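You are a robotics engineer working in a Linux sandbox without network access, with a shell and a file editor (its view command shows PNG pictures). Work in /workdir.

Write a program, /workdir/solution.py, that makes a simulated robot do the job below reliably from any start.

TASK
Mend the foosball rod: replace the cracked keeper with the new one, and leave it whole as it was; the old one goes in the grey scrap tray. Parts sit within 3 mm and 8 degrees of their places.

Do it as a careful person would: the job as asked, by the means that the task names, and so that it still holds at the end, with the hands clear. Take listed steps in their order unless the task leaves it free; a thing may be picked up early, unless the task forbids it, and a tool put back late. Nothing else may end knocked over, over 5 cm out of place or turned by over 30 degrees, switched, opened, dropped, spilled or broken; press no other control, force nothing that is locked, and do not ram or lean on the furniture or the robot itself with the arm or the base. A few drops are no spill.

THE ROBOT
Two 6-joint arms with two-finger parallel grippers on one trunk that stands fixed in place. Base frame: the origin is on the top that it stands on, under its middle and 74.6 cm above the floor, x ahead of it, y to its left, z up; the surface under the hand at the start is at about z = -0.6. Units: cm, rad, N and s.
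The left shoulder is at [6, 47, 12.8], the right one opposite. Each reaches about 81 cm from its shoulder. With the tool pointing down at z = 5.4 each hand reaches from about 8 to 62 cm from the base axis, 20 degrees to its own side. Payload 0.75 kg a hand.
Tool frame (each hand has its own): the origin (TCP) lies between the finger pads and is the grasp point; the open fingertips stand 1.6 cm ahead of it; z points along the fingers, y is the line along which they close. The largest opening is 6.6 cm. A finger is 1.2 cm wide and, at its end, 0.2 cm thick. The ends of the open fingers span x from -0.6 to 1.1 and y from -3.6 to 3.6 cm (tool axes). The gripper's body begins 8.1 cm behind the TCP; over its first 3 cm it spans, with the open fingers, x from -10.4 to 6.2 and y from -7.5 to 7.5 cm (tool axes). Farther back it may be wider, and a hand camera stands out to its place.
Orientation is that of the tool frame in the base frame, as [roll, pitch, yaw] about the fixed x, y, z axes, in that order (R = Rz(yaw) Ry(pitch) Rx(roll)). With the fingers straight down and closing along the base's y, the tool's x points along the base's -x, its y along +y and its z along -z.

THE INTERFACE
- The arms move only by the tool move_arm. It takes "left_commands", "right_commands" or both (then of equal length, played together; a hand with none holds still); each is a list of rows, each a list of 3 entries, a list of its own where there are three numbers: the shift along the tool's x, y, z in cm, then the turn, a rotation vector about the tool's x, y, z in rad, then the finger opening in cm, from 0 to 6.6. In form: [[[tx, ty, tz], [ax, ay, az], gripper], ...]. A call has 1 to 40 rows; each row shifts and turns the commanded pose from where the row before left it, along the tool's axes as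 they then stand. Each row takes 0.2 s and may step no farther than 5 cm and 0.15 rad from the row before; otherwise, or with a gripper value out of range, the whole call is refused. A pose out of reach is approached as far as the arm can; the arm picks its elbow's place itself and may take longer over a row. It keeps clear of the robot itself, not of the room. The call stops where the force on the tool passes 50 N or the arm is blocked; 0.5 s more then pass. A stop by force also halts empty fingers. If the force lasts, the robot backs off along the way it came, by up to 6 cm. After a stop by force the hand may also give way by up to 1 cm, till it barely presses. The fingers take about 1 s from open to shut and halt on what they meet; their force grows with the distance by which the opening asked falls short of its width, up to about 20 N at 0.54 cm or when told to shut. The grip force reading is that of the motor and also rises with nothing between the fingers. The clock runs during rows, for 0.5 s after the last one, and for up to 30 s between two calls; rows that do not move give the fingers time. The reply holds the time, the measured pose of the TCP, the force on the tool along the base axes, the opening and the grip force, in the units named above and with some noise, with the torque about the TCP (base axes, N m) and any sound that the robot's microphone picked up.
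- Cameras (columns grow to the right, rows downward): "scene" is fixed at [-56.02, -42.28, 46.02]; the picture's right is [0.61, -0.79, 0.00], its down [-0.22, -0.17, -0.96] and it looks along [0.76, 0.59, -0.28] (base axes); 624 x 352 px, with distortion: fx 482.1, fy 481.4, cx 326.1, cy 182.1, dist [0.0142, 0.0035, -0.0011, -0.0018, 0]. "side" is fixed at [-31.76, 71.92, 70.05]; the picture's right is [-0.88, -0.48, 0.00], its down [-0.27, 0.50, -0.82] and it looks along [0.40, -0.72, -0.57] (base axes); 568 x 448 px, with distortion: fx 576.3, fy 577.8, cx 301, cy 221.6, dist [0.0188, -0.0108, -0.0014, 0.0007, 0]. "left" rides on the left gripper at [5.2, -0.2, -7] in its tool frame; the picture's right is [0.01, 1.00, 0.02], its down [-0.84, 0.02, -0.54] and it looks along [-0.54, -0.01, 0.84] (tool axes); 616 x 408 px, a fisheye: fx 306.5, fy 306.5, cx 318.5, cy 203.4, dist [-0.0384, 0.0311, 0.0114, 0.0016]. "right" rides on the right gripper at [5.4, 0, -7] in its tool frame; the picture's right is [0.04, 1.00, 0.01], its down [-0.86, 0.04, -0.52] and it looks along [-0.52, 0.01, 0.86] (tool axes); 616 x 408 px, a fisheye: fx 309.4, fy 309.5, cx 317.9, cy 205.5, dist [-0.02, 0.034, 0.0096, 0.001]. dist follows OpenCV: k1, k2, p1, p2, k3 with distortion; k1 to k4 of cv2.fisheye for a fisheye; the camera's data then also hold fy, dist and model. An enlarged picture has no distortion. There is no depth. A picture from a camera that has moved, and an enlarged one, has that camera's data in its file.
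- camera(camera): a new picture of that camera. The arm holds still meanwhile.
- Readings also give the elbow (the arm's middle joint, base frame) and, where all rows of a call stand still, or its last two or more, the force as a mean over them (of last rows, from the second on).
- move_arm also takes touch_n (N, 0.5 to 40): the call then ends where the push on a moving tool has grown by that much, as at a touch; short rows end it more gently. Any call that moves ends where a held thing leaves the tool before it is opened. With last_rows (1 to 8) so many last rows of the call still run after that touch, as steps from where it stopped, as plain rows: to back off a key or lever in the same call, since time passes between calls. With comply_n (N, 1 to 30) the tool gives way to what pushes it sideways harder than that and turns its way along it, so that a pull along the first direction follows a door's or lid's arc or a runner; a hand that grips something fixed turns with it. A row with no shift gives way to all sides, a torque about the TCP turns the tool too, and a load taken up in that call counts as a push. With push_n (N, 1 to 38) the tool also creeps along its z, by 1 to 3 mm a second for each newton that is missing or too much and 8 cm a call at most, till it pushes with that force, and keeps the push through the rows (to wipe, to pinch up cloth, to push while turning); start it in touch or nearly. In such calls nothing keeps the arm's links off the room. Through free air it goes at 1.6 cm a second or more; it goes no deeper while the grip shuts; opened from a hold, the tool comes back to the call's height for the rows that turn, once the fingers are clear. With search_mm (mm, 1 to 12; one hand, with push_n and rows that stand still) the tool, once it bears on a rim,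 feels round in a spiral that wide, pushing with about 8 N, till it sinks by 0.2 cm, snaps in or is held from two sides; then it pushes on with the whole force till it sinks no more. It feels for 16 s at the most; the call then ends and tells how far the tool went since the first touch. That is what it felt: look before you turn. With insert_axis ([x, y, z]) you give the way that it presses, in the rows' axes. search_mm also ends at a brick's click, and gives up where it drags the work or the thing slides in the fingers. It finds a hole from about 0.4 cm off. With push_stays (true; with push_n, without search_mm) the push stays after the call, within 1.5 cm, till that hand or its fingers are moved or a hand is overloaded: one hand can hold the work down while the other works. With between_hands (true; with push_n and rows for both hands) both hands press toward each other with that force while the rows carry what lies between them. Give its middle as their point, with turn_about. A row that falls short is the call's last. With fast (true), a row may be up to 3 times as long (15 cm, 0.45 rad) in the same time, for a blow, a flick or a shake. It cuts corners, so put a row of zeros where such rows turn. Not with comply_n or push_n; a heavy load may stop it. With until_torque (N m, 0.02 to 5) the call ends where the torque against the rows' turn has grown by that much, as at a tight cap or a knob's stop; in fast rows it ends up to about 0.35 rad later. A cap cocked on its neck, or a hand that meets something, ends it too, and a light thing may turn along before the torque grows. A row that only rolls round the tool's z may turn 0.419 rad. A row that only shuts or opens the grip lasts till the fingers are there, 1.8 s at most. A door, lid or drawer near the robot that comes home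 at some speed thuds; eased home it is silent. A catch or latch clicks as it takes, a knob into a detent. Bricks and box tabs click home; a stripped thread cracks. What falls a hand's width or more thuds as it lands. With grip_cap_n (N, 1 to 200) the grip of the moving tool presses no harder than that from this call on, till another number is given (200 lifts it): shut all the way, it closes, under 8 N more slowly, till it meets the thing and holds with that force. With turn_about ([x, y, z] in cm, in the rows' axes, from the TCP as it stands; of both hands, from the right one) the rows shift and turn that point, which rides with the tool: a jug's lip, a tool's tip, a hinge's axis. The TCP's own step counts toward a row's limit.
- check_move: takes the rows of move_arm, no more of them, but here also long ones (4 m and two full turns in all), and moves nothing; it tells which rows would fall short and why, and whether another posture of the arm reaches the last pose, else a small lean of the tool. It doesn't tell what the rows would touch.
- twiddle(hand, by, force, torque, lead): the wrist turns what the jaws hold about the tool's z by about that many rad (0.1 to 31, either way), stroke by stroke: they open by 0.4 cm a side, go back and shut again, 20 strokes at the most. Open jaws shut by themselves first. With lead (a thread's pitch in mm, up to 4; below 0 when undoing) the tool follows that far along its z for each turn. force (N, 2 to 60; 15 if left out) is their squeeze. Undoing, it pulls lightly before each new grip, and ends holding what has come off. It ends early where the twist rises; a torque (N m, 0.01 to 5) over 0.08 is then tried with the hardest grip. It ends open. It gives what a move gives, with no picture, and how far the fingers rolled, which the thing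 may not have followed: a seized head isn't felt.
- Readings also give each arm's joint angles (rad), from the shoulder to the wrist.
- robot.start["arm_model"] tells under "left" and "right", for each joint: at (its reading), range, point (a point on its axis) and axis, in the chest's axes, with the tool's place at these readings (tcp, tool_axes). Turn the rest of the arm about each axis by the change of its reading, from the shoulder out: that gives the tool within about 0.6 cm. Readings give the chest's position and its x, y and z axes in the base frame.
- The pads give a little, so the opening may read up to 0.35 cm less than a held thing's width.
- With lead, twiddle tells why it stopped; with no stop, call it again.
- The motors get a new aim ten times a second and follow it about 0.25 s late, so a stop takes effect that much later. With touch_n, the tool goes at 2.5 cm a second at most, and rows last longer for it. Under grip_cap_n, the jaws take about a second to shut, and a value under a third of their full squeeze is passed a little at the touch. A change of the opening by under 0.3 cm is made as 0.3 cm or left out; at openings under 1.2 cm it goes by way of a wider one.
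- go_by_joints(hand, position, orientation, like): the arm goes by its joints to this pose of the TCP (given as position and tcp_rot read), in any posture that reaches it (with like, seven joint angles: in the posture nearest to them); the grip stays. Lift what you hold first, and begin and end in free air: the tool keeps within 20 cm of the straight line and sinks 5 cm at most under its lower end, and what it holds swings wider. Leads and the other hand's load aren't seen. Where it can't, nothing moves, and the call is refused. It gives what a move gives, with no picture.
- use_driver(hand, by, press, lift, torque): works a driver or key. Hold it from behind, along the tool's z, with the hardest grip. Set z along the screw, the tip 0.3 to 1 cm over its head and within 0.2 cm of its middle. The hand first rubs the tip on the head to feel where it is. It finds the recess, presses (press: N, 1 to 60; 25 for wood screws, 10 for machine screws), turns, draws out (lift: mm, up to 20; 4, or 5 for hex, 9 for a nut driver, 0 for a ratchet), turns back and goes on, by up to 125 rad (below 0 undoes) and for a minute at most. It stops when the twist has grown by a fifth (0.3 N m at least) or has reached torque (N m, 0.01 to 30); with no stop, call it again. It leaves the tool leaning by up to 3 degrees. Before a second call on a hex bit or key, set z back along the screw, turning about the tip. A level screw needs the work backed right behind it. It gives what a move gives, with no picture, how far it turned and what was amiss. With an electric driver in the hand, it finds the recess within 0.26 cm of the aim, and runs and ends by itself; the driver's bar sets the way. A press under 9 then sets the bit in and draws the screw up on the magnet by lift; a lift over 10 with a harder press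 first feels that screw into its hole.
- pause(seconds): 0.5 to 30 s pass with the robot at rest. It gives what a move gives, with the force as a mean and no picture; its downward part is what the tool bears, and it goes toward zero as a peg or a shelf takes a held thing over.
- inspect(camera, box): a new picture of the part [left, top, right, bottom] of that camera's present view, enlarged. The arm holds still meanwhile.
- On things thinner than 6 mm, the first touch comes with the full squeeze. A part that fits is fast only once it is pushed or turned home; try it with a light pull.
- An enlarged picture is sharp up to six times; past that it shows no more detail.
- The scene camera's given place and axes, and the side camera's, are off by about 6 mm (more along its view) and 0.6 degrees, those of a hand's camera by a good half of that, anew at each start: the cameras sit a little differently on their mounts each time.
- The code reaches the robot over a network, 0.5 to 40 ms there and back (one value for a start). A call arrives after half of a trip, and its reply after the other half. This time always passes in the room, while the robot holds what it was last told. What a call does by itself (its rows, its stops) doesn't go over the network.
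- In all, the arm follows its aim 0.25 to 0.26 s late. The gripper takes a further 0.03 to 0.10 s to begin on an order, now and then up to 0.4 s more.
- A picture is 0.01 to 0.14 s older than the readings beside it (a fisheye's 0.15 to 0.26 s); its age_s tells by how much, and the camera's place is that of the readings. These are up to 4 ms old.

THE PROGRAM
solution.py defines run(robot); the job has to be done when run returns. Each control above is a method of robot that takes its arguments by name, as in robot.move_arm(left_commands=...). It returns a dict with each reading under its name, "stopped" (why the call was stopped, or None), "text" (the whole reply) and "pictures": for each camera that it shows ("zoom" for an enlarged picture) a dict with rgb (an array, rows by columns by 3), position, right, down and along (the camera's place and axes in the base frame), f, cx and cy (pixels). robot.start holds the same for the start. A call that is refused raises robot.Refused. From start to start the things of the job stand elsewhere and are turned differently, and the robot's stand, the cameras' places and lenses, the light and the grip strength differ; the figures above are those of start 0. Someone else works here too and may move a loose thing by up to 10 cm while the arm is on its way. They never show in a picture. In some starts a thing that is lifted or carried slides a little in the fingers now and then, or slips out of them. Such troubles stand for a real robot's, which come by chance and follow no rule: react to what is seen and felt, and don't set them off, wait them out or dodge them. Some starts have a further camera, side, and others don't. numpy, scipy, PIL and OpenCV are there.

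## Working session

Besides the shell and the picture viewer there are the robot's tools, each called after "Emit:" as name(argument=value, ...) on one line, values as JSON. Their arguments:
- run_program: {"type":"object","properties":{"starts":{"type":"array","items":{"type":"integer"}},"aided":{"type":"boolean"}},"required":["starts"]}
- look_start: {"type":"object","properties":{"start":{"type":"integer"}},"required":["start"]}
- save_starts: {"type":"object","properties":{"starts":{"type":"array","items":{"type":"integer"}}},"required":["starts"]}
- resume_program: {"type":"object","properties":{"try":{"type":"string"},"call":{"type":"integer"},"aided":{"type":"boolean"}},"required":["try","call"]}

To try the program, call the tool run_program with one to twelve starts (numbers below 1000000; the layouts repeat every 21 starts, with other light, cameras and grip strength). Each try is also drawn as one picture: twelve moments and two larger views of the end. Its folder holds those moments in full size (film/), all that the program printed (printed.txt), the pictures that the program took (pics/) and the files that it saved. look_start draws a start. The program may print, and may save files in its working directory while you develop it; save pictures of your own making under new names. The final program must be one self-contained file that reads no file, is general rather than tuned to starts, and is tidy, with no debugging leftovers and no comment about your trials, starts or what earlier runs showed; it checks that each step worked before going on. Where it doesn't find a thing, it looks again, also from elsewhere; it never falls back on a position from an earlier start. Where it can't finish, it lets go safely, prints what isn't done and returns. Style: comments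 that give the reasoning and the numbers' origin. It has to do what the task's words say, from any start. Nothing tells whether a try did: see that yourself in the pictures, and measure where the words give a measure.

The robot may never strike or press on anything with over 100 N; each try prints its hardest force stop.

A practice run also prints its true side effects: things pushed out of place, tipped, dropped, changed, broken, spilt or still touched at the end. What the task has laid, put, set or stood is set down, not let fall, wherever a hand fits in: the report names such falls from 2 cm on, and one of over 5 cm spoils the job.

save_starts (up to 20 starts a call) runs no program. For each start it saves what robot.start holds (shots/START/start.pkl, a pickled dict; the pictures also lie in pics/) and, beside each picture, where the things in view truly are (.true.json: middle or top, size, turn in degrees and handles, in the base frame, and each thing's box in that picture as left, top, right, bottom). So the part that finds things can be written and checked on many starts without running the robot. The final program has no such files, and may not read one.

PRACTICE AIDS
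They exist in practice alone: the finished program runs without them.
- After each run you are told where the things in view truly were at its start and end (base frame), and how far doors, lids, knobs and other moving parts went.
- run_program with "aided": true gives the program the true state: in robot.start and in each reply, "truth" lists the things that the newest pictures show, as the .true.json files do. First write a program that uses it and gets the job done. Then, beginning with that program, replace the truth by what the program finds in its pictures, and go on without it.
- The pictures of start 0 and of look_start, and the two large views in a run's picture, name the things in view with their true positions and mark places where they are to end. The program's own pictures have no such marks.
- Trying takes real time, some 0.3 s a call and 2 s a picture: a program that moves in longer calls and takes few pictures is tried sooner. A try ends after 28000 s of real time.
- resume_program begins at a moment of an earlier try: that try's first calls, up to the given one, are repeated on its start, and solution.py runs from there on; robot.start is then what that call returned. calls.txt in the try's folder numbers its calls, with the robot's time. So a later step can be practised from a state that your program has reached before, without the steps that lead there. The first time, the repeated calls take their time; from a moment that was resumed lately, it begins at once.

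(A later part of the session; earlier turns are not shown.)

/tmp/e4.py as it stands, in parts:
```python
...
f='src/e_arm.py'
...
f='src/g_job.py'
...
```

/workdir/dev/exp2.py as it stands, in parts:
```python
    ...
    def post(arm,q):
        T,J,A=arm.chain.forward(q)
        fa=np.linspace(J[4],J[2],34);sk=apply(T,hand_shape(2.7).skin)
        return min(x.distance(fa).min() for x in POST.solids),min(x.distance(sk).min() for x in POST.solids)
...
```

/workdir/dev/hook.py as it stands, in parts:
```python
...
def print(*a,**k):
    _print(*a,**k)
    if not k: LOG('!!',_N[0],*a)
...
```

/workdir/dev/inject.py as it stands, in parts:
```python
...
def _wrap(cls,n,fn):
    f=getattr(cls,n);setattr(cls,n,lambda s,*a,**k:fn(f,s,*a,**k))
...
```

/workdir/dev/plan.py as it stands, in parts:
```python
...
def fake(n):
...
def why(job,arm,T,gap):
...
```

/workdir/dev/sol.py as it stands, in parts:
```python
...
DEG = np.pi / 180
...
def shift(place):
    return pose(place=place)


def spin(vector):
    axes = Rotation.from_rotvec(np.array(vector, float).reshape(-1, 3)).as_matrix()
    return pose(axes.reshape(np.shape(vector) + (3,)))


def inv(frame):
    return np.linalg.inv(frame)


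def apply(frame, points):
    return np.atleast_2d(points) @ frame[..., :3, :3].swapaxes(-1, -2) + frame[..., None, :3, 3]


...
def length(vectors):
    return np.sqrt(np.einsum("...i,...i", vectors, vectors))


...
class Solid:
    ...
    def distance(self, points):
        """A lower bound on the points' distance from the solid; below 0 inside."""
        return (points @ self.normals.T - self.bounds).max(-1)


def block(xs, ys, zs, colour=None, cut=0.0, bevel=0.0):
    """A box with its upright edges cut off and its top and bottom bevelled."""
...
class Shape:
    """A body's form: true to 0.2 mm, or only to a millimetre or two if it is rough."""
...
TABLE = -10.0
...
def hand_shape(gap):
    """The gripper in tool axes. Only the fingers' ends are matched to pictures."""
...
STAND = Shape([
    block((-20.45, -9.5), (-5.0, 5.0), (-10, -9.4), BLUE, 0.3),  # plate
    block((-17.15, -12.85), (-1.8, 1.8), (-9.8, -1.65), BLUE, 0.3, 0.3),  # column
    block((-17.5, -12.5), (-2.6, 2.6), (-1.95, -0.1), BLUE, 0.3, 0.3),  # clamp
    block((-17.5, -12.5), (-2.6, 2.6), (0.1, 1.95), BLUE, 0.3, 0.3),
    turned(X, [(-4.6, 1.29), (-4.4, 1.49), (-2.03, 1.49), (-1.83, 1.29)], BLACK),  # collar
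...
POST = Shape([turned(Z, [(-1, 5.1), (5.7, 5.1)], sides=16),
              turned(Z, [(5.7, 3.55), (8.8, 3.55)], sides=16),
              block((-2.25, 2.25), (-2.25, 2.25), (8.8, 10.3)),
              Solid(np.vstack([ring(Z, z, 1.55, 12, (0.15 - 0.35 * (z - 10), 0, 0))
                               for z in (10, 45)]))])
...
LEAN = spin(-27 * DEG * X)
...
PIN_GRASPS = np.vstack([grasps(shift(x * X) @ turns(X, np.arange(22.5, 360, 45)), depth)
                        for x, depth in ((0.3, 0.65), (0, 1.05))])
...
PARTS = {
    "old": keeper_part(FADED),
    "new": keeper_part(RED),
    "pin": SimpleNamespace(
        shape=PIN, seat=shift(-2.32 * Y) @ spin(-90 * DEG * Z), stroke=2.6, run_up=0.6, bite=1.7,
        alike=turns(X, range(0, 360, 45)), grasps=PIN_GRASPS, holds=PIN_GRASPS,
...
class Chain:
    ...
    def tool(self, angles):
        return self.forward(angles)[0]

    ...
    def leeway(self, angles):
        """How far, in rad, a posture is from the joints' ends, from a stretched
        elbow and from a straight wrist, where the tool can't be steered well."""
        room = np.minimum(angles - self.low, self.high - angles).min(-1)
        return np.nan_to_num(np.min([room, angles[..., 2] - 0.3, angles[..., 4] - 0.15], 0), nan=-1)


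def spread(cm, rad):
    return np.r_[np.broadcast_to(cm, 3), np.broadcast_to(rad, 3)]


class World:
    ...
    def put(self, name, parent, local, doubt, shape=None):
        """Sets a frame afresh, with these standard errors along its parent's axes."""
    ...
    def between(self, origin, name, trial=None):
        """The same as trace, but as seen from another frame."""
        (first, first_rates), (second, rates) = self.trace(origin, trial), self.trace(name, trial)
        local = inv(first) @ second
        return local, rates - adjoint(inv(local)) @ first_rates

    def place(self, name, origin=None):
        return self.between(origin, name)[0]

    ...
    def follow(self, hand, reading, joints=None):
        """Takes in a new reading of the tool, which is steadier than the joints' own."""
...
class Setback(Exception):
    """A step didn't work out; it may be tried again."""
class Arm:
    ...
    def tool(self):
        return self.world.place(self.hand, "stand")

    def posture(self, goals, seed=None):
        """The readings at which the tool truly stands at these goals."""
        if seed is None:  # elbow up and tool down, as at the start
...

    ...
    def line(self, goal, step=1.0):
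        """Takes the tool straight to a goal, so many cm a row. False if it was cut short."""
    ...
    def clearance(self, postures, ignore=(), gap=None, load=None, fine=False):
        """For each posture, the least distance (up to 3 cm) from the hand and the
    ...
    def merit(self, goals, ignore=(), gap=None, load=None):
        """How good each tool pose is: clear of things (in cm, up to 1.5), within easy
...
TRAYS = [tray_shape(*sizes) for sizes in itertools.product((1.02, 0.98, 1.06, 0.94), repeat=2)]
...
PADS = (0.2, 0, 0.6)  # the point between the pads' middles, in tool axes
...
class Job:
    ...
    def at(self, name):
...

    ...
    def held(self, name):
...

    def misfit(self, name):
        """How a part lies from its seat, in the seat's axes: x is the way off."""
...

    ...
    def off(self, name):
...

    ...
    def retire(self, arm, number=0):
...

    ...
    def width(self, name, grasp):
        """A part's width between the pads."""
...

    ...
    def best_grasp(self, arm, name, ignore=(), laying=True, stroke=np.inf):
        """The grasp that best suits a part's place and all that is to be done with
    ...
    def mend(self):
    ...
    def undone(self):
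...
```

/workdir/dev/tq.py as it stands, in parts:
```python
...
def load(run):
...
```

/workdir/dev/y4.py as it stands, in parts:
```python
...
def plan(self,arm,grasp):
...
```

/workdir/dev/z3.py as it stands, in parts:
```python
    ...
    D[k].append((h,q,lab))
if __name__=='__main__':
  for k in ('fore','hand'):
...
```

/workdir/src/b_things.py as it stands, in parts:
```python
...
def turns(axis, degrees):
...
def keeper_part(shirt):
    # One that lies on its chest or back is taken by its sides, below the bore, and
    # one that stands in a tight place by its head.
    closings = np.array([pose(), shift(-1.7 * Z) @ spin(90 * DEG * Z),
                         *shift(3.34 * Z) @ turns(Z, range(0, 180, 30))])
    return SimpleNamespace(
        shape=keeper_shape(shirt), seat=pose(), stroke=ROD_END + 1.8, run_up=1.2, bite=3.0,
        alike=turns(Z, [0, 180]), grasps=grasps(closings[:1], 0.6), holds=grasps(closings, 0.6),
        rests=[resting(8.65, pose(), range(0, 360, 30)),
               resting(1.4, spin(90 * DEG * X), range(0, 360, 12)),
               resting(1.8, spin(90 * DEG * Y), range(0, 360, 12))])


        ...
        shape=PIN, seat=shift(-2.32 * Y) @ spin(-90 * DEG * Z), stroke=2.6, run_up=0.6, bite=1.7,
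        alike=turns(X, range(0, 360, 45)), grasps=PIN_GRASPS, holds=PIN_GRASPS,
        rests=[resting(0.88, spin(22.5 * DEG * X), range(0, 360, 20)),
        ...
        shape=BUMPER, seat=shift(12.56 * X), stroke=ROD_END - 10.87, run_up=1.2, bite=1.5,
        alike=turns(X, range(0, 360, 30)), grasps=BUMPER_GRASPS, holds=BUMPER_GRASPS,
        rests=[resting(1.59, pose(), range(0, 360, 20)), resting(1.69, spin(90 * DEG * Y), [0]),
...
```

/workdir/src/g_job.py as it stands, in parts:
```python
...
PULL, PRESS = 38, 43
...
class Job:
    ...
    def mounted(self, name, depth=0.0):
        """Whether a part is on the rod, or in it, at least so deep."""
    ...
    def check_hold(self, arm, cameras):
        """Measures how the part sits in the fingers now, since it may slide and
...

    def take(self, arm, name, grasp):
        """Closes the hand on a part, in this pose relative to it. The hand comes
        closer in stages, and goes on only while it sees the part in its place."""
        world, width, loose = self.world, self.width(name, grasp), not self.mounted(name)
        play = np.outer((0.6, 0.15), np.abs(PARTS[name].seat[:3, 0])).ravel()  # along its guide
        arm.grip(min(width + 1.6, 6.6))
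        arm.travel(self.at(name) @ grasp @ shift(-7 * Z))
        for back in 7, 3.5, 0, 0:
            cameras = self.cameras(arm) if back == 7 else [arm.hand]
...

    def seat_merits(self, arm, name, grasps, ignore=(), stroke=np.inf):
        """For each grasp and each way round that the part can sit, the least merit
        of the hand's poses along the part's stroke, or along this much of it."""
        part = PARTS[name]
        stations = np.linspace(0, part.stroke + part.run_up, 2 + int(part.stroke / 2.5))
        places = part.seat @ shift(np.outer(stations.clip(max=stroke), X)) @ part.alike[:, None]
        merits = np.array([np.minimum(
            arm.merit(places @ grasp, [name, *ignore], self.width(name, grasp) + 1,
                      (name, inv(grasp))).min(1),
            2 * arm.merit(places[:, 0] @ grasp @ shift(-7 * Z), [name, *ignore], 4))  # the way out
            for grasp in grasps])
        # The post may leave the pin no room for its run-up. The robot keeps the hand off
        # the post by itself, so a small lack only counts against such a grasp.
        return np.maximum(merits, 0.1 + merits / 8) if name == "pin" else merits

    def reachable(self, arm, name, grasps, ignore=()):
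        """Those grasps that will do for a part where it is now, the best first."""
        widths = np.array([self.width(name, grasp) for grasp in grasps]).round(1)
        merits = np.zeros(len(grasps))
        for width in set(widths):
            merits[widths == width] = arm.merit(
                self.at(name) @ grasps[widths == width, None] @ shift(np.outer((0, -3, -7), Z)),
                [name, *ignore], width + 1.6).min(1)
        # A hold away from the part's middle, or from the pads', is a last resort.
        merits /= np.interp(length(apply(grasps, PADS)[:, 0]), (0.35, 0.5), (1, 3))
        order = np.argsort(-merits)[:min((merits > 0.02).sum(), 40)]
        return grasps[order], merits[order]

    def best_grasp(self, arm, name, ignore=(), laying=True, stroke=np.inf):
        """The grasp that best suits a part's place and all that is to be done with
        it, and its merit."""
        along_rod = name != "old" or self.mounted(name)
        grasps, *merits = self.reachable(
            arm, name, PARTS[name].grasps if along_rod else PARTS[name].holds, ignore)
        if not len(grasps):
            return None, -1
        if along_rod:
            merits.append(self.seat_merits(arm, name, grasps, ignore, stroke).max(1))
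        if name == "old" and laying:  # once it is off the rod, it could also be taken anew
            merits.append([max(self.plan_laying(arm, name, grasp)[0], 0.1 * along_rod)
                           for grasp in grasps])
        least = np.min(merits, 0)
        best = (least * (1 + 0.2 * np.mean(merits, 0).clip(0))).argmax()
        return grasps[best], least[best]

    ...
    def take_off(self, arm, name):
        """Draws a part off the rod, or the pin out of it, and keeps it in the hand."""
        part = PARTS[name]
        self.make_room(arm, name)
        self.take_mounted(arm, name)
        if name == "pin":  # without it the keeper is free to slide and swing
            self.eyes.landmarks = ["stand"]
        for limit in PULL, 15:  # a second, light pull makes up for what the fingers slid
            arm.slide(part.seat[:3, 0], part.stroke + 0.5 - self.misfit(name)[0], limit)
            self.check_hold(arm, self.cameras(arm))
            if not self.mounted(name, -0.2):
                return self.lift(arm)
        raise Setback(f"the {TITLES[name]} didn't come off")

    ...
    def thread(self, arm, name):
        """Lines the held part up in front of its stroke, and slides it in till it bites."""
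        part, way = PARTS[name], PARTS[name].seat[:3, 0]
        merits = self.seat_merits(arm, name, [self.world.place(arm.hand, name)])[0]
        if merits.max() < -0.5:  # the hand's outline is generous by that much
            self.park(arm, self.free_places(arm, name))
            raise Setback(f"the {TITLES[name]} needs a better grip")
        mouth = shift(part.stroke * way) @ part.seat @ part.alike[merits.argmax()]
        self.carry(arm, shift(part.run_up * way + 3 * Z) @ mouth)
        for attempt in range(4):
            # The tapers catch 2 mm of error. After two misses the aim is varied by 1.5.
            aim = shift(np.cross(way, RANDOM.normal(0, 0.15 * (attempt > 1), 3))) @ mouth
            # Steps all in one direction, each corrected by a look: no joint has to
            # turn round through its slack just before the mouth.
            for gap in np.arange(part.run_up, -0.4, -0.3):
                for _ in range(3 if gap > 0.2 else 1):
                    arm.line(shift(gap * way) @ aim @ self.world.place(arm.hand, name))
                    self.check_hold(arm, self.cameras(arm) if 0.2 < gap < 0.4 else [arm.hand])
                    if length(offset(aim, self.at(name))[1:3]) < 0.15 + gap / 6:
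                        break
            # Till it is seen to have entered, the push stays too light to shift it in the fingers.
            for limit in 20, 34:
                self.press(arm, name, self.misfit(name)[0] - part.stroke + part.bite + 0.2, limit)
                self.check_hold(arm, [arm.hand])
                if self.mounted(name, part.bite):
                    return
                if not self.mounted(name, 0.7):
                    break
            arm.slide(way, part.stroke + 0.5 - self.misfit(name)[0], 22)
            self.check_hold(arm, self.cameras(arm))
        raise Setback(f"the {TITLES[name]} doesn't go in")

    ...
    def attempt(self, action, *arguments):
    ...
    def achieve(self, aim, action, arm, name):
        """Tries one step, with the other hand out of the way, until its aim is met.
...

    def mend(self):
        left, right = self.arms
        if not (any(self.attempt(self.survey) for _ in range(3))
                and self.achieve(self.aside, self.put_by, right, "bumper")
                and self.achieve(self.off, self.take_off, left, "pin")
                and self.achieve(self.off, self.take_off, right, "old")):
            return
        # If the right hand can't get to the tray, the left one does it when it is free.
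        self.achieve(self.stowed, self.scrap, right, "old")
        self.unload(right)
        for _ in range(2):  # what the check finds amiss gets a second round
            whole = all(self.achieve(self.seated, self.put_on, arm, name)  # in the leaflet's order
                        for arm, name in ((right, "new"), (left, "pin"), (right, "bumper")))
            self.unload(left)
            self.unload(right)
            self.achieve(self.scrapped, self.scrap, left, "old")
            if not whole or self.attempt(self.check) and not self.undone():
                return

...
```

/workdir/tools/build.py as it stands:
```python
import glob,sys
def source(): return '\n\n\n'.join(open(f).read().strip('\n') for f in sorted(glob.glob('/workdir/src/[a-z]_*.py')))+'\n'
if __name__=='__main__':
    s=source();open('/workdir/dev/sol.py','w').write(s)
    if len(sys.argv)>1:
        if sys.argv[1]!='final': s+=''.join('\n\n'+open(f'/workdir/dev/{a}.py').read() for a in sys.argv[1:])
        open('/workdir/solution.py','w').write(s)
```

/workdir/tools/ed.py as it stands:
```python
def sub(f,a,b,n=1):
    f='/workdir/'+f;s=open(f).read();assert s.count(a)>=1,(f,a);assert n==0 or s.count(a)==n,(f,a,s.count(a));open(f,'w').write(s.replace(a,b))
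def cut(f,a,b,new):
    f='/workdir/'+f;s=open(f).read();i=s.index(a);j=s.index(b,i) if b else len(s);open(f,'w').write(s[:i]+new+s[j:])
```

```bash
cd /workdir && export OMP_NUM_THREADS=1 && cat > dev/mock.py <<'E'
"""mock.py first last : the whole job, kinematically, on made-up layouts"""
import pickle,sys,time,traceback
import sol
from sol import *
np.set_printoptions(precision=1,suppress=True,linewidth=220)
O=pickle.load(open('/workdir/dev/offs0.pkl','rb'))+pickle.load(open('/workdir/dev/offs1.pkl','rb'))
HOLD=[block((-3.5,3.5),(-3,3),(0,.8)),block((-2.1,2.1),(-1.9,1.9),(0,3.4))]
def layout(n):
    r=np.random.default_rng(n);u=r.uniform
    while True:
        d=u(9.3,21.5);yaw=-104+(d-9.7)*1.2+r.normal(0,3);post=np.array([r.normal(0,1.7),-d,0]);S=spin(yaw*DEG*Z)@shift(-post)@shift(u(9,10)*Z)
        hold=np.array([u(10,18),u(-16,-6.5),TABLE]);tray=np.array([r.normal(-17.9,.6),r.normal(-15.3,1.2),TABLE]);new=np.array([u(-4,22),u(-10,10.5),-1.35])
        if length(new[:2]-hold[:2])>8 and length(new[:2]-post[:2])>8.5 and length(new[:2]-(min(new[0],14),0))>3.5 and length(hold[:2]-post[:2])>9.5 and post[0]-tray[0]>14.5: break
    return S,shift(new)@spin(u(0,7)*Z),shift(tray)@spin(r.normal(0,8)*DEG*Z),shift(hold)@spin(u(0,7)*Z),O[r.integers(len(O))],r.integers(21)
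def make(n):
    S,new,tray,hold,(D,off,E),k=layout(n);s=pickle.load(open(f'/workdir/shots/{k}/start.pkl','rb'));sol.RANDOM=np.random.default_rng(0)
    job=Job(SimpleNamespace(start=s,Refused=KeyError));w=job.world;w.offsets={h:v.copy() for h,v in off.items()};job.log=log=[];job.near=[9,'']
    w.put('stand',None,E@S,spread(0,0),STAND)
    def survey():
        for a in job.arms: w.follow(a.hand,a.chain.tool(a.angles),a.angles)
        for k in('old','pin','bumper'): w.frames[k].shape=PARTS[k].shape
        w.put('new','stand',new,spread(0,0),PARTS['new'].shape);w.put('tray','stand',tray,spread(0,0),TRAYS[0])
        w.put("leaflet","stand",shift((0,max(9,new[1,3]+2.5),TABLE))@LEAN,spread(0,0),Shape([block((-30,30),(0,20),(3,30))]))
        for a in job.arms: job.retire(a)
    job.survey=survey;e=job.eyes;e.look=lambda *a:True;e.clutter=lambda sp,c:0.2+(length(sp[:,:2]-hold[:2,3])<8.5)
    def go(a,path):
        if np.isnan(path).any(): raise Setback('NAN path')
        T=inv(w.place('stand')@hold)@a.chain.tool(path+w.offsets[a.hand]);P=hand_shape(round(a.gap,1)).skin
        if a.held: P=np.vstack([P,apply(w.place(a.held,a.hand),PARTS[a.held].shape.skin)])
        c=min(x.distance(apply(T,P)).min() for x in HOLD)
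        if c<job.near[0]: job.near=[round(c,1),'>'.join(f.name for f in traceback.extract_stack()[-6:-2])+f':{a.held}']
        w.follow(a.hand,a.chain.tool(path[-1]),path[-1]);return True
    def slide(a,way,dist,limit,until=None):
        a.heard=''
        if way[2]<-.9:
            dist=min(dist,max(apply(job.at(a.held),PARTS[a.held].shape.corners)[:,2].min()-TABLE-.4*(length(job.at(a.held)[:2,3]-tray[:2,3])<7),0))
        elif until and dist>=job.misfit(a.held)[0]: dist=job.misfit(a.held)[0];a.heard='snap'
        q=a.posture(shift(np.linspace(0,dist,20)[:,None]*way)@a.tool,a.angles);ok=a.chain.leeway(q)>0
        P=apply(a.chain.tool(np.nan_to_num(q)),hand_shape(round(a.gap,1)).skin);ok&=np.min([x.distance(P).min(-1) for x in POST.solids],0)>-.15
        if not ok.all(): log.append(f'slide short {a.held} {ok.sum()}')
        ok=np.minimum.accumulate(ok)
        if ok.any(): go(a,q[ok])
    def grip(a,g):
        a.gap=g or min((length(w.place(p,a.hand)[:3,3]),job.width(p,w.place(a.hand,p))) for p in PARTS if not job.held(p))[1]-.1;w.frames[a.hand].shape=hand_shape(round(a.gap,1))
    for a in job.arms:
        a.play=lambda p,a=a:go(a,p);a.relax=lambda:None;a.slide=lambda *k,a=a:slide(a,*k);a.grip=lambda g,a=a:grip(a,g)
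    sa=job.shift_aside;job.shift_aside=lambda a,p:(log.append('shift '+p),sa(a,p))
    sol.print=lambda t:log.append(t[9:-1].replace('the ',''))
    return job
if __name__=='__main__':
  for n in eval(sys.argv[1]):
    t=time.time();job=make(n);S,new=layout(n)[:2]
    try: job.mend()
    except Exception: job.log.append(traceback.format_exc()[-300:])
    L=[f'{k}'+(f' x{c}' if (c:=len(list(g)))>1 else '') for k,g in itertools.groupby(job.log)]
    print(n,'FAIL' if job.undone() else 'ok','post',job.at('post')[:2,3],'new',new[:2,3],f'{time.time()-t:.0f}s',*(['HOLD',*job.near] if job.near[0]<.3 else []),'; '.join(L),flush=True)
E
cd dev && (timeout 400 python3 mock.py "range(0,6)" > /tmp/a.txt 2>&1 & timeout 400 python3 mock.py "range(6,12)" > /tmp/b.txt 2>&1; wait); cat /tmp/a.txt /tmp/b.txt | cut -c1-300
```

```text
0 ok post [  1.4 -17. ] new [10.1  9.2] 14s 
Traceback (most recent call last):
  File "/workdir/dev/mock.py", line 52, in <module>
    t=time.time();job=make(n);S,new=layout(n)[:2]
                      ~~~~^^^
  File "/workdir/dev/mock.py", line 16, in make
    S,new,tray,hold,(D,off,E),k=layout(n);s=pickle.load(open(f'/workdir/shots/{k}/start.pkl','rb'));sol.RANDOM=np.random.default_rng(0)
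                                                        ~~~~^^^^^^^^^^^^^^^^^^^^^^^^^^^^^^^^^^^^^^
FileNotFoundError: [Errno 2] No such file or directory: '/workdir/shots/20/start.pkl'
6 ok post [  0.7 -16. ] new [19.3 -2.6] 17s shift new
7 ok post [  0.3 -12.9] new [12.2 10.3] 12s 
8 ok post [ -0.3 -15.9] new [18.5 -8.9] 12s 
Traceback (most recent call last):
  File "/workdir/dev/mock.py", line 52, in <module>
    t=time.time();job=make(n);S,new=layout(n)[:2]
                      ~~~~^^^
  File "/workdir/dev/mock.py", line 16, in make
    S,new,tray,hold,(D,off,E),k=layout(n);s=pickle.load(open(f'/workdir/shots/{k}/start.pkl','rb'));sol.RANDOM=np.random.default_rng(0)
                                                        ~~~~^^^^^^^^^^^^^^^^^^^^^^^^^^^^^^^^^^^^^^
FileNotFoundError: [Errno 2] No such file or directory: '/workdir/shots/20/start.pkl'
```

```bash
cd /workdir && export OMP_NUM_THREADS=1 && ls shots | tr '\n' ' '; sed -i 's/r.integers(21)/r.integers(20)/' dev/mock.py; python3 - <<'E'
import pickle,numpy as np
for k in (0,1,2,3,4,5,6,7,8,9,12,21,42):
    s=pickle.load(open(f'/workdir/shots/{k}/start.pkl','rb'));print(k,s['arm_model']['left']['point'][0],s['arm_model']['right']['point'][0],s['chest position'])
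E
cd dev && (timeout 560 python3 mock.py "range(1,35)" > /tmp/a.txt 2>&1 & timeout 560 python3 mock.py "range(35,70)" > /tmp/b.txt 2>&1; wait); cat /tmp/a.txt /tmp/b.txt | wc -l; cat /tmp/a.txt /tmp/b.txt | grep -v 's $\|s shift new$' | cut -c1-300
```

```text
0 1 10 11 12 13 14 15 16 17 18 19 2 21 22 23 24 25 26 27 28 29 3 30 31 32 33 4 42 46 5 51 52 54 6 63 67 7 8 9 0 [6.0, 47.0, -4.8] [6.0, -47.0, -4.8] [0.01, 0.02, 12.79]
1 [6.0, 47.0, -4.8] [6.0, -47.0, -4.8] [-0.01, 0.01, 12.78]
2 [6.0, 47.0, -4.8] [6.0, -47.0, -4.8] [-0.0, -0.0, 12.8]
3 [6.0, 47.0, -4.8] [6.0, -47.0, -4.8] [0.01, 0.01, 12.81]
4 [6.0, 47.0, -4.8] [6.0, -47.0, -4.8] [0.01, 0.01, 12.79]
5 [6.0, 47.0, -4.8] [6.0, -47.0, -4.8] [-0.01, -0.02, 12.8]
6 [6.0, 47.0, -4.8] [6.0, -47.0, -4.8] [-0.01, -0.01, 12.8]
7 [6.0, 47.0, -4.8] [6.0, -47.0, -4.8] [0.01, -0.0, 12.81]
8 [6.0, 47.0, -4.8] [6.0, -47.0, -4.8] [-0.0, 0.0, 12.81]
9 [6.0, 47.0, -4.8] [6.0, -47.0, -4.8] [0.0, -0.01, 12.81]
12 [6.0, 47.0, -4.8] [6.0, -47.0, -4.8] [-0.0, 0.01, 12.8]
21 [6.0, 47.0, -4.8] [6.0, -47.0, -4.8] [-0.0, 0.0, 12.81]
42 [6.0, 47.0, -4.8] [6.0, -47.0, -4.8] [-0.0, -0.01, 12.81]
64
3 ok post [ 1.2 -9.2] new [-3.2  4.5] 35s slide short pin 15; slide short pin 3; lock pin didn't come off; slide short pin 1; fingers missed lock pin; shift new; new keeper had to be moved first; shift pin; lock pin had to be moved first
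11 ok post [  1.9 -10.1] new [20.7  2.7] 25s no free way for arm
35 ok post [ -1.7 -11.6] new [-2.   4.3] 31s slide short pin 19; cracked keeper needs a better grip; a place is out of reach
42 ok post [  0.1 -13.3] new [17.5  2.9] 51s shift new; cracked keeper needs a better grip
```

```bash
cd /workdir/dev && export OMP_NUM_THREADS=1 && (python3 mock.py "range(70,170)" > /tmp/m1.txt 2>&1 & python3 mock.py "range(170,270)" > /tmp/m2.txt 2>&1; wait); cat /tmp/m1.txt /tmp/m2.txt | wc -l
```

```text
Still running in the background as job /tmp/bash_jobs.1000/71e8c951c1df (pid 9601).
```

```bash
cat /tmp/m1.txt /tmp/m2.txt | grep -c "shift new"; cat /tmp/m1.txt /tmp/m2.txt | grep -v 's $\|s shift new$' | cut -c1-330
```

```text
63
70 ok post [  1.5 -11.6] new [11.3  4. ] 54s shift new; cracked keeper needs a better grip
102 ok post [  1.5 -10.5] new [21.8 -5. ] 54s cracked keeper needs a better grip
113 ok post [  0.1 -10.1] new [-2.8  4.5] 23s shift new; new keeper had to be moved first
151 ok post [ 1.9 -8.9] new [-3.5 10.4] 50s cracked keeper needs a better grip
187 ok post [  0.5 -12.9] new [ 8.9 -9.1] 47s cracked keeper needs a better grip
209 FAIL post [ -3.4 -10.1] new [17.2  4.8] 84s slide short pin 8; slide short pin 1; lock pin didn't come off; slide short pin 1; fingers missed lock pin; shift new; shift pin; lock pin had to be moved first; shift pin; lock pin had to be moved first; shift pin; lock pin had to be moved first; shift pin; lock pin had to be move
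222 FAIL post [ -1.1 -10.5] new [12.3  8.7] 26s slide short pin 11; slide short pin 1; lock pin didn't come off; slide short pin 1; a place is out of reach; slide short pin 12; slide short pin 0; slide short pin 12; slide short pin 0; slide short pin 11; slide short pin 0; slide short pin 10; slide short pin 0; lock pin doesn't 
224 ok post [ -1.5 -16. ] new [ 5.1 -6.3] 16s HOLD -0.1 put_on>thread>carry>travel:new 
232 ok post [ -1.7 -16.5] new [ 9.5 -5.9] 18s HOLD -0.4 put_on>thread>carry>travel:new 
```

```bash
cd /workdir/dev && export OMP_NUM_THREADS=1 && cat > z16.py <<'E'
from mock import *
from plan import d,why
def strokes(job,arm,G):
    ss=np.arange(0,3.7,.1);T=shift(-np.outer(ss,Y))[None]@(PARTS['pin'].seat@G)[:,None]
    ok=(T[:,0,2,2]<.1);G=G[ok];T=T[ok];q=arm.posture(T[:,0]);ok=arm.chain.leeway(q)>.03;G=G[ok];T=T[ok];q=q[ok]
    cl=arm.clearance(q,['pin','post','new'],3.0,fine=True);ok=cl>0.05;G=G[ok];T=T[ok];cl=cl[ok]
    if not len(G): return []
    q=arm.posture(T);P=apply(arm.chain.tool(np.nan_to_num(q)),hand_shape(1.7).skin);c=np.min([x.distance(P).min(-1) for x in POST.solids],0)
    n=(np.minimum.accumulate(c,1)>0).sum(1);return [f'{ss[n[i]-1]*(n[i]>0):.1f} {d(T[i,0])} cl{cl[i]:.1f} lee{arm.chain.leeway(q[i,0]):.2f} p{apply(G[i],PADS)[0]}' for i in np.argsort(-n-cl/10)[:3]]
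for n in map(int,sys.argv[1:]):
    job=make(n);job.survey();L,R=job.arms;job.world.frames['bumper'].shape=None
    g,m=job.best_grasp(L,'pin');print(n,'off',L.world.offsets['left']/DEG,'chosen',round(m,2),strokes(job,L,g[None]))
    q=L.posture(job.at('pin')@g);print('  nominal-true',(inv(job.world.place('stand'))@L.chain.tool(q))[:3,3]-(job.at('pin')@g)[:3,3])
    for a in job.arms: print('  ',a.hand,*strokes(job,a,PIN_GRASPS),sep='\n     ')
E
python3 z16.py 3 209 222
```

```text
3 off [ 1.07  0.59 -0.37 -3.95  0.82  0.79] chosen 0.07 ['2.2 z[0.4 0.3 -0.9] x[-0.1 0.9 0.3] cl0.9 lee0.59 p[ 0.32 -0.02  0.04]']
  nominal-true [-0.21 -0.08 -0.03]
  
     left
     3.6 z[0.7 0.6 -0.3] x[0.6 -0.8 -0.2] cl1.2 lee0.62 p[ 0.29 -0.32  0.13]
     3.6 z[0.7 0.6 -0.3] x[0.6 -0.8 -0.2] cl1.0 lee0.62 p[ 0.33 -0.04  0.01]
     3.6 z[0.9 0.3 -0.4] x[-0.3 0.9 0.1] cl0.8 lee0.47 p[ 0.32 -0.04  0.02]
  
     right
     3.4 z[0.4 0.2 -0.9] x[0.1 -1. -0.2] cl0.3 lee0.25 p[ 0.08 -0.17  0.41]
     3.2 z[0.4 0.2 -0.9] x[-0.1 1.  0.2] cl0.2 lee0.25 p[ 0.08 -0.17  0.41]
     2.7 z[0.4 0.2 -0.9] x[-0.1 1.  0.2] cl0.6 lee0.27 p[ 0.31 -0.02  0.05]
209 off [-0.2  -0.57  0.39  2.14  0.57 -1.62] chosen 0.0 ['1.0 z[0.4 0.2 -0.9] x[0.1 -1. -0.2] cl0.3 lee0.64 p[ 0.08 -0.17  0.41]']
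  nominal-true [ 0.32  0.39 -0.11]
  
     left
     1.0 z[0.4 0.2 -0.9] x[0.1 -1. -0.2] cl0.3 lee0.64 p[ 0.08 -0.17  0.41]
     0.6 z[0.4 0.2 -0.9] x[0.1 -1. -0.2] cl0.3 lee0.64 p[ 0.31 -0.02  0.05]
  
     right
     3.6 z[-0.8 0.5 -0.3] x[-0.5 -0.9 -0.2] cl1.5 lee0.59 p[0.22 0.36 0.15]
     3.6 z[-0.9 0.3 -0.4] x[-0.3 -0.9 -0.1] cl1.0 lee0.70 p[0.15 0.39 0.16]
     3.6 z[-0.9 0.3 -0.4] x[0.3 0.9 0.1] cl0.9 lee0.70 p[0.32 0.04 0.02]
222 off [-0.25 -0.65  0.04 -1.54  0.09  0.75] chosen 0.06 ['1.3 z[0.4 0.2 -0.9] x[0.1 -1. -0.2] cl0.3 lee0.61 p[ 0.08 -0.17  0.41]']
  nominal-true [ 0.2  -0.55 -0.55]
  
     left
     3.6 z[-0.4 0.2 -0.9] x[0.1 1. 0.2] cl0.1 lee0.24 p[0.08 0.17 0.41]
     3.6 z[-0.4 -0. -0.9] x[-0. 1. -0.] cl0.1 lee0.12 p[0.3  0.02 0.05]
     3.4 z[-0.4 0.2 -0.9] x[-0.1 -1. -0.2] cl0.3 lee0.23 p[0.08 0.17 0.41]
  
     right
     3.6 z[-0.8 0.5 -0.3] x[-0.5 -0.9 -0.2] cl1.8 lee0.49 p[0.33 0.04 0.02]
     3.6 z[-0.8 0.5 -0.3] x[-0.5 -0.9 -0.2] cl1.5 lee0.50 p[0.22 0.36 0.15]
     3.6 z[-0.7 0.6 -0.3] x[-0.6 -0.8 -0.2] cl1.2 lee0.42 p[0.29 0.32 0.13]
```

```bash
cd /workdir && export OMP_NUM_THREADS=1 && cat > /tmp/e.py <<'E'
import sys;sys.path.insert(0,'/workdir/tools')
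from ed import *
cut('src/g_job.py','    def mend(self):',"        # If the right hand can't get to the tray",'''    def mend(self):
        left, right = self.arms
        if not (any(self.attempt(self.survey) for _ in range(3))
                and self.achieve(self.aside, self.put_by, right, "bumper")):
            return
        # The pin points at the post. If that leaves the left hand no room, the right one
        # may have more; it has to put the pin down in between.
        pinner = max(self.arms, key=lambda arm: min(self.best_grasp(arm, "pin", ["new"])[1], 0.06))
        if not (self.achieve(self.off, self.take_off, pinner, "pin")
                and (pinner is left or self.achieve(self.aside, self.put_by, right, "pin"))
                and self.achieve(self.off, self.take_off, right, "old")):
            return
''')
sub('src/g_job.py','(left, "pin"), (right, "bumper")','(pinner, "pin"), (right, "bumper")')
E
python3 /tmp/e.py; cat >> dev/inject.py <<'E'
def _sc_rightpin():
    def g(f,s,arm,n,*a,**k):
        r=f(s,arm,n,*a,**k)
        if n=='pin' and a==(['new'],): print('MERIT',arm.hand,round(r[1],2));return r[0],(r[1] if arm is s.right else 0)
        return r
    _wrap(Job,'best_grasp',g)
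E
python3 tools/build.py; cd dev; cat > z17.py <<'E'
from mock import *
import plan
for n in (12,8,17,5):
    job=plan.fake(n);S=job.world.place('stand');r=[];job.world.frames['bumper'].shape=None
    for D,off,E in O[:14]:
        job.world.offsets=off;job.world.frames['stand'].local=E@S
        r.append([job.best_grasp(a,'pin',['new'])[1] for a in job.arms])
    r=np.array(r);r=r[np.argsort(r[:,0])];print(n,(100*r.T).round().astype(int))
E
(python3 mock.py "(3,209,222)" > /tmp/a.txt 2>&1 & python3 z17.py >/tmp/b.txt 2>&1; wait); cat /tmp/a.txt /tmp/b.txt | cut -c1-300
```

```text
3 ok post [ 1.2 -9.2] new [-3.2  4.5] 37s slide short pin 15; slide short pin 3; lock pin didn't come off; slide short pin 1; fingers missed lock pin; shift new; new keeper had to be moved first; shift pin; lock pin had to be moved first
209 FAIL post [ -3.4 -10.1] new [17.2  4.8] 11s there is no place to put lock pin down x7
222 FAIL post [ -1.1 -10.5] new [12.3  8.7] 27s slide short pin 11; slide short pin 1; lock pin didn't come off; slide short pin 1; a place is out of reach; slide short pin 12; slide short pin 0; slide short pin 12; slide short pin 0; slide short pin 11; slide short pin 0; slide short pin 10; slide 
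12 [[ -7  -3  -1  -1   5   5   7   8   8  10  11  11  25  26]
 [  7  -5  10 -13 -11 -10  -4   4   4  18  10  11  19   4]]
8 [[11 30 44 46 50 50 50 50 68 75 75 75 75 75]
 [-2 -5 -6 -4 -4 42 42 14 25 39 28 -3  5  6]]
17 [[ 9 16 34 36 41 45 46 50 52 64 65 69 70 75]
 [-5 -7 -4 -4 42 -4 14 42 14 39 29  5  6 -4]]
5 [[26 26 35 43 49 50 50 50 50 50 56 56 74 74]
 [12 80 76 76 23 14 76 14 40 76 45 46 76 14]]
```

```bash
cd /workdir/dev && export OMP_NUM_THREADS=1 && cat > z18.py <<'E'
import sys;a=sys.argv;sys.argv=a[:1]
from z16 import *
import plan
job=plan.fake(12);S=job.world.place('stand');job.world.frames['bumper'].shape=None;job.world.frames['new'].shape=None;L,R=job.arms;print(len(O))
for i,(D,off,E) in enumerate(O[:14]):
    job.world.offsets=off;job.world.frames['stand'].local=E@S
    g,m=job.best_grasp(L,'pin')
    if m>0.06: continue
    T=job.at('pin')@g;q=L.posture(T);print(D[-12:],round(m,2),'post',job.at('post')[:2,3],'nom-true',(inv(job.world.place('stand'))@L.chain.tool(q))[:3,3]-T[:3,3],d(T),why(job,L,T,3.5),'|',why(job,L,shift(-3.2*Y)@T,2.8))
    for a in job.arms: print('  ',a.hand,*strokes(job,a,PIN_GRASPS)[:2],sep='\n     ')
E
python3 z18.py
```

```text
27
s/014_start4 -0.01 post [-0.22 -8.93] nom-true [ 0.32  0.38 -0.1 ] z[0.4 0.2 -0.9] x[0.1 -1. -0.2] lee0.58 table0.7 stand0.2 old0.4 | lee0.58 table-0.9
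  
     left
     3.2 z[-0.4 0.2 -0.9] x[-0.1 -1. -0.2] cl0.3 lee0.31 p[0.08 0.17 0.41]
     3.0 z[-0.4 -0. -0.9] x[-0. 1. -0.] cl0.1 lee0.25 p[0.3  0.02 0.05]
  
     right
     1.8 z[0.4 0.2 -0.9] x[-0.1 1.  0.2] cl0.2 lee0.39 p[ 0.08 -0.17  0.41]
     1.5 z[0.4 0.2 -0.9] x[0.1 -1. -0.2] cl0.3 lee0.39 p[ 0.08 -0.17  0.41]
s/015_start9 -0.07 post [ 0.04 -9.56] nom-true [ 0.37 -0.23 -0.24] z[0.9 0.3 -0.4] x[-0.3 0.9 0.1] lee0.29 table0.8 stand0.6 old0.4 | lee0.45 table-2.6
  
     left
     2.6 z[-0.4 0.2 -0.9] x[-0.1 -1. -0.2] cl0.3 lee0.32 p[0.08 0.17 0.41]
     2.6 z[0.4 0.2 -0.9] x[0.1 -1. -0.2] cl0.3 lee0.57 p[ 0.08 -0.17  0.41]
  
     right
     3.6 z[0.4 0.2 -0.9] x[0.1 -1. -0.2] cl0.3 lee0.31 p[ 0.31 -0.02  0.05]
     3.6 z[0.4 0.2 -0.9] x[-0.1 1.  0.2] cl0.3 lee0.31 p[ 0.31 -0.02  0.05]
s/016_start3 0.05 post [-0.2  -9.14] nom-true [0.48 0.09 0.22] z[0.4 0.2 -0.9] x[-0.1 1.  0.2] lee0.57 table0.4 stand0.2 | lee0.58 table-0.2
  
     left
     2.9 z[0.4 0.2 -0.9] x[0.1 -1. -0.2] cl0.3 lee0.57 p[ 0.08 -0.17  0.41]
     2.9 z[0.4 0.2 -0.9] x[-0.1 1.  0.2] cl0.2 lee0.57 p[ 0.08 -0.17  0.41]
  
     right
     2.2 z[0.4 0.2 -0.9] x[-0.1 1.  0.2] cl0.2 lee0.38 p[ 0.08 -0.17  0.41]
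     2.0 z[0.4 0.2 -0.9] x[0.1 -1. -0.2] cl0.3 lee0.38 p[ 0.08 -0.17  0.41]
018_start107 -0.01 post [-0.39 -9.87] nom-true [ 0.53 -0.68  0.15] z[0.4 0.2 -0.9] x[0.1 -1. -0.2] lee0.57 table0.6 stand0.2 old0.4 | lee0.57 table-0.9
  
     left
     3.5 z[-0.4 0.2 -0.9] x[-0.1 -1. -0.2] cl0.3 lee0.31 p[0.08 0.17 0.41]
     3.1 z[-0.4 -0. -0.9] x[-0. 1. -0.] cl0.1 lee0.25 p[0.3  0.02 0.05]
  
     right
     3.6 z[-0.8 0.5 -0.3] x[-0.5 -0.9 -0.2] cl1.5 lee0.55 p[0.22 0.36 0.15]
     3.6 z[-0.8 0.5 -0.3] x[-0.5 -0.9 -0.2] cl1.2 lee0.55 p[0.33 0.04 0.02]
019_start129 0.05 post [-0.13 -9.16] nom-true [0.5  0.04 0.22] z[0.4 0.2 -0.9] x[-0.1 1.  0.2] lee0.57 table0.4 stand0.2 | lee0.58 table-0.2
  
     left
     2.9 z[0.4 0.2 -0.9] x[0.1 -1. -0.2] cl0.3 lee0.58 p[ 0.08 -0.17  0.41]
     2.9 z[0.4 0.2 -0.9] x[-0.1 1.  0.2] cl0.2 lee0.57 p[ 0.08 -0.17  0.41]
  
     right
     2.3 z[0.4 0.2 -0.9] x[-0.1 1.  0.2] cl0.2 lee0.38 p[ 0.08 -0.17  0.41]
     2.2 z[0.4 0.2 -0.9] x[0.1 -1. -0.2] cl0.3 lee0.38 p[ 0.08 -0.17  0.41]
019_start134 -0.03 post [ 0.07 -9.23] nom-true [ 0.94 -0.23 -0.66] z[0.4 0.2 -0.9] x[0.1 -1. -0.2] lee0.59 table0.5 stand0.2 old0.4 | lee0.59 table-1.1
  
     left
     2.4 z[0.4 0.2 -0.9] x[0.1 -1. -0.2] cl0.3 lee0.59 p[ 0.08 -0.17  0.41]
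     1.9 z[0.4 0.2 -0.9] x[-0.1 1.  0.2] cl0.2 lee0.59 p[ 0.08 -0.17  0.41]
  
     right
     3.5 z[0.4 0.2 -0.9] x[0.1 -1. -0.2] cl0.3 lee0.34 p[ 0.08 -0.17  0.41]
     3.0 z[0.4 0.2 -0.9] x[-0.1 1.  0.2] cl0.2 lee0.34 p[ 0.08 -0.17  0.41]
```

```bash
cd /workdir && export OMP_NUM_THREADS=1 && cat > /tmp/e.py <<'E'
import sys;sys.path.insert(0,'/workdir/tools')
from ed import *
cut('src/g_job.py','    def mend(self):',"        # If the right hand can't get to the tray",'''    def mend(self):
        left, right = self.arms
        if not (any(self.attempt(self.survey) for _ in range(3))
                and self.achieve(self.aside, self.put_by, right, "bumper")
                and self.achieve(self.off, self.take_off, left, "pin")
                and self.achieve(self.off, self.take_off, right, "old")):
            return
''')
sub('src/g_job.py','(pinner, "pin"), (right, "bumper")','(left, "pin"), (right, "bumper")')
cut('src/g_job.py','    def seat_merits','    def reachable','''    def seat_merits(self, arm, name, grasps, ignore=(), stroke=np.inf):
        """The least merit of the hand's poses along a part's stroke, or along this much
        of it: for each grasp, each roll of the part, and each way round that it can sit."""
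        part = PARTS[name]
        stations = np.linspace(0, part.stroke + part.run_up, 3 + int(part.stroke / 2.5))
        stations = stations.clip(max=stroke)
        rolls = np.outer(part.rolls, stations > part.stroke - part.bite + 0.2)
        places = (part.seat @ shift(np.outer(stations, X)) @ spin(rolls[:, None, :, None] * X)
                  @ part.alike[:, None])
        merits = np.array([np.minimum(
            arm.merit(places @ grasp, [name, *ignore], self.width(name, grasp) + 1,
                      (name, inv(grasp))).min(2),
            2 * arm.merit(places[0, :, 0] @ grasp @ shift(-7 * Z), [name, *ignore], 4))  # way out
            for grasp in grasps])
        if name == "pin":
            # The post may leave it no room for its run-up. The robot keeps the hand off the
            # post by itself, so a small lack only counts against a grasp, as a roll does.
            plain, merits = merits[:, 0], 0.1 + merits / 8
            merits[:, 0] = np.maximum(merits[:, 0], plain)
        return merits

''')
sub('src/g_job.py','ignore, stroke).max(1))','ignore, stroke).max((1, 2)))')
sub('src/g_job.py','''        mouth = shift(part.stroke * way) @ part.seat @ part.alike[merits.argmax()]
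''','''        roll, side = np.unravel_index(merits.argmax(), merits.shape)
        mouth = part.seat @ shift(part.stroke * X) @ spin(part.rolls[roll] * X) @ part.alike[side]
''')
sub('src/g_job.py','''                if self.mounted(name, part.bite):
                    return
''','''                if self.mounted(name, part.bite):
                    return self.roll(arm, -part.rolls[roll])
''')
sub('src/g_job.py','''        if name == "pin":  # without it the keeper is free to slide and swing
            self.eyes.landmarks = ["stand"]
''','''        if name == "pin":
            self.eyes.landmarks = ["stand"]  # without it the keeper is free to slide and swing
            merits = self.seat_merits(arm, name, [inv(part.seat) @ arm.tool])[0, :, 0]
            if merits.argmax():
                arm.slide(part.seat[:3, 0], part.stroke - part.bite - self.misfit(name)[0], PULL)
                self.roll(arm, part.rolls[merits.argmax()])
''')
sub('src/g_job.py','''    def take(self, arm, name, grasp):''','''    def roll(self, arm, angle):
        """Turns the held part about its own axis."""
        if angle:
            arm.line(self.at(arm.held) @ spin(angle * X) @ self.world.place(arm.hand, arm.held))
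            self.check_hold(arm, [arm.hand])

    def take(self, arm, name, grasp):''')
sub('src/b_things.py','''run_up=1.2, bite=3.0,
        alike=turns(Z, [0, 180]), grasps=grasps(closings[:1], 0.6), holds=grasps(closings, 0.6),''','''run_up=1.2, bite=3.0,
        rolls=[0], alike=turns(Z, [0, 180]),
        grasps=grasps(closings[:1], 0.6), holds=grasps(closings, 0.6),''')
sub('src/b_things.py','''        alike=turns(X, range(0, 360, 45)), grasps=PIN_GRASPS, holds=PIN_GRASPS,''','''        rolls=[0, 12 * DEG, -12 * DEG], alike=turns(X, range(0, 360, 45)),
        grasps=PIN_GRASPS, holds=PIN_GRASPS,''')
sub('src/b_things.py','''        alike=turns(X, range(0, 360, 30)), grasps=''','''        rolls=[0], alike=turns(X, range(0, 360, 30)), grasps=''')
E
python3 /tmp/e.py; python3 tools/build.py; cd dev; cat > z17.py <<'E'
from mock import *
import plan
for n in (12,8):
    job=plan.fake(n);S=job.world.place('stand');r=[];job.world.frames['bumper'].shape=None;t=time.time()
    for D,off,E in O:
        job.world.offsets=off;job.world.frames['stand'].local=E@S
        g,m=job.best_grasp(job.left,'pin',['new']);s=job.seat_merits(job.left,'pin',[g],['new'])[0]
        r.append([m,*s[:,0],s.max()])
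    r=np.array(r);r=r[np.argsort(r[:,0])];print(n,(time.time()-t)/len(O));print((100*r.T).round().astype(int))
E
(python3 mock.py "(3,209,222)" > /tmp/a.txt 2>&1 & python3 z17.py >/tmp/b.txt 2>&1; wait); cat /tmp/a.txt /tmp/b.txt | cut -c1-300
```

```text
3 ok post [ 1.2 -9.2] new [-3.2  4.5] 26s shift new; new keeper had to be moved first
209 FAIL post [ -3.4 -10.1] new [17.2  4.8] 24s lock pin can't be taken where it is x7
222 ok post [ -1.1 -10.5] new [12.3  8.7] 21s 
12 0.998780780368381
[[  -4   -4   -3   -1   -1   -1    5    5    5    5    7    7    8    8    8    9   10   10   11   11   11   11   11   21   25   26   47]
 [ -23   -4   -3   -1   -1   -1    5    5    5    5    7    7    8    8    8    9   10   10   11    6   11   11   11   21   25   26   47]
 [-102   -8  -24  -11  -11  -10   -2   -1   -1   -1    7    5    8    8    2    9    6    7   11   11   11   11   11   12    8   13   16]
 [ -23   -7   -5   -7   -6   -6   -6   -1   -6   -1   -2    1   -3   -3    0    3    1    1   -3    1   -2   -2   -3   -2    2    3   -1]
 [  -4   -4   -3   -1   -1   -1    5    5    5    5    7    7    8    8    8    9   10   10   11   11   11   11   11   21   25   26   47]]
8 1.29531138031571
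[[13 27 30 31 44 44 44 46 50 50 50 50 50 50 68 69 75 75 75 75 75 75 75 75 75 75 75]
 [11 27 30 31 44 44 44 46 50 50 50 50 50 50 68 69 75 75 75 75 75 75 75 75 75 75 75]
 [ 8 13 14 13 15 15 15 15 15 16 16 16 16 16 19 19 19 19 19 19 19 19 19 19 19 19 19]
 [13  4  5  1 11 11  9 10 14  4 14 12 13  3 14 14 13 13 19 16 18 19 16 17 16 17 17]
 [13 27 30 31 44 44 44 46 50 50 50 50 50 50 68 69 75 75 75 75 75 75 75 75 75 75 75]]
```

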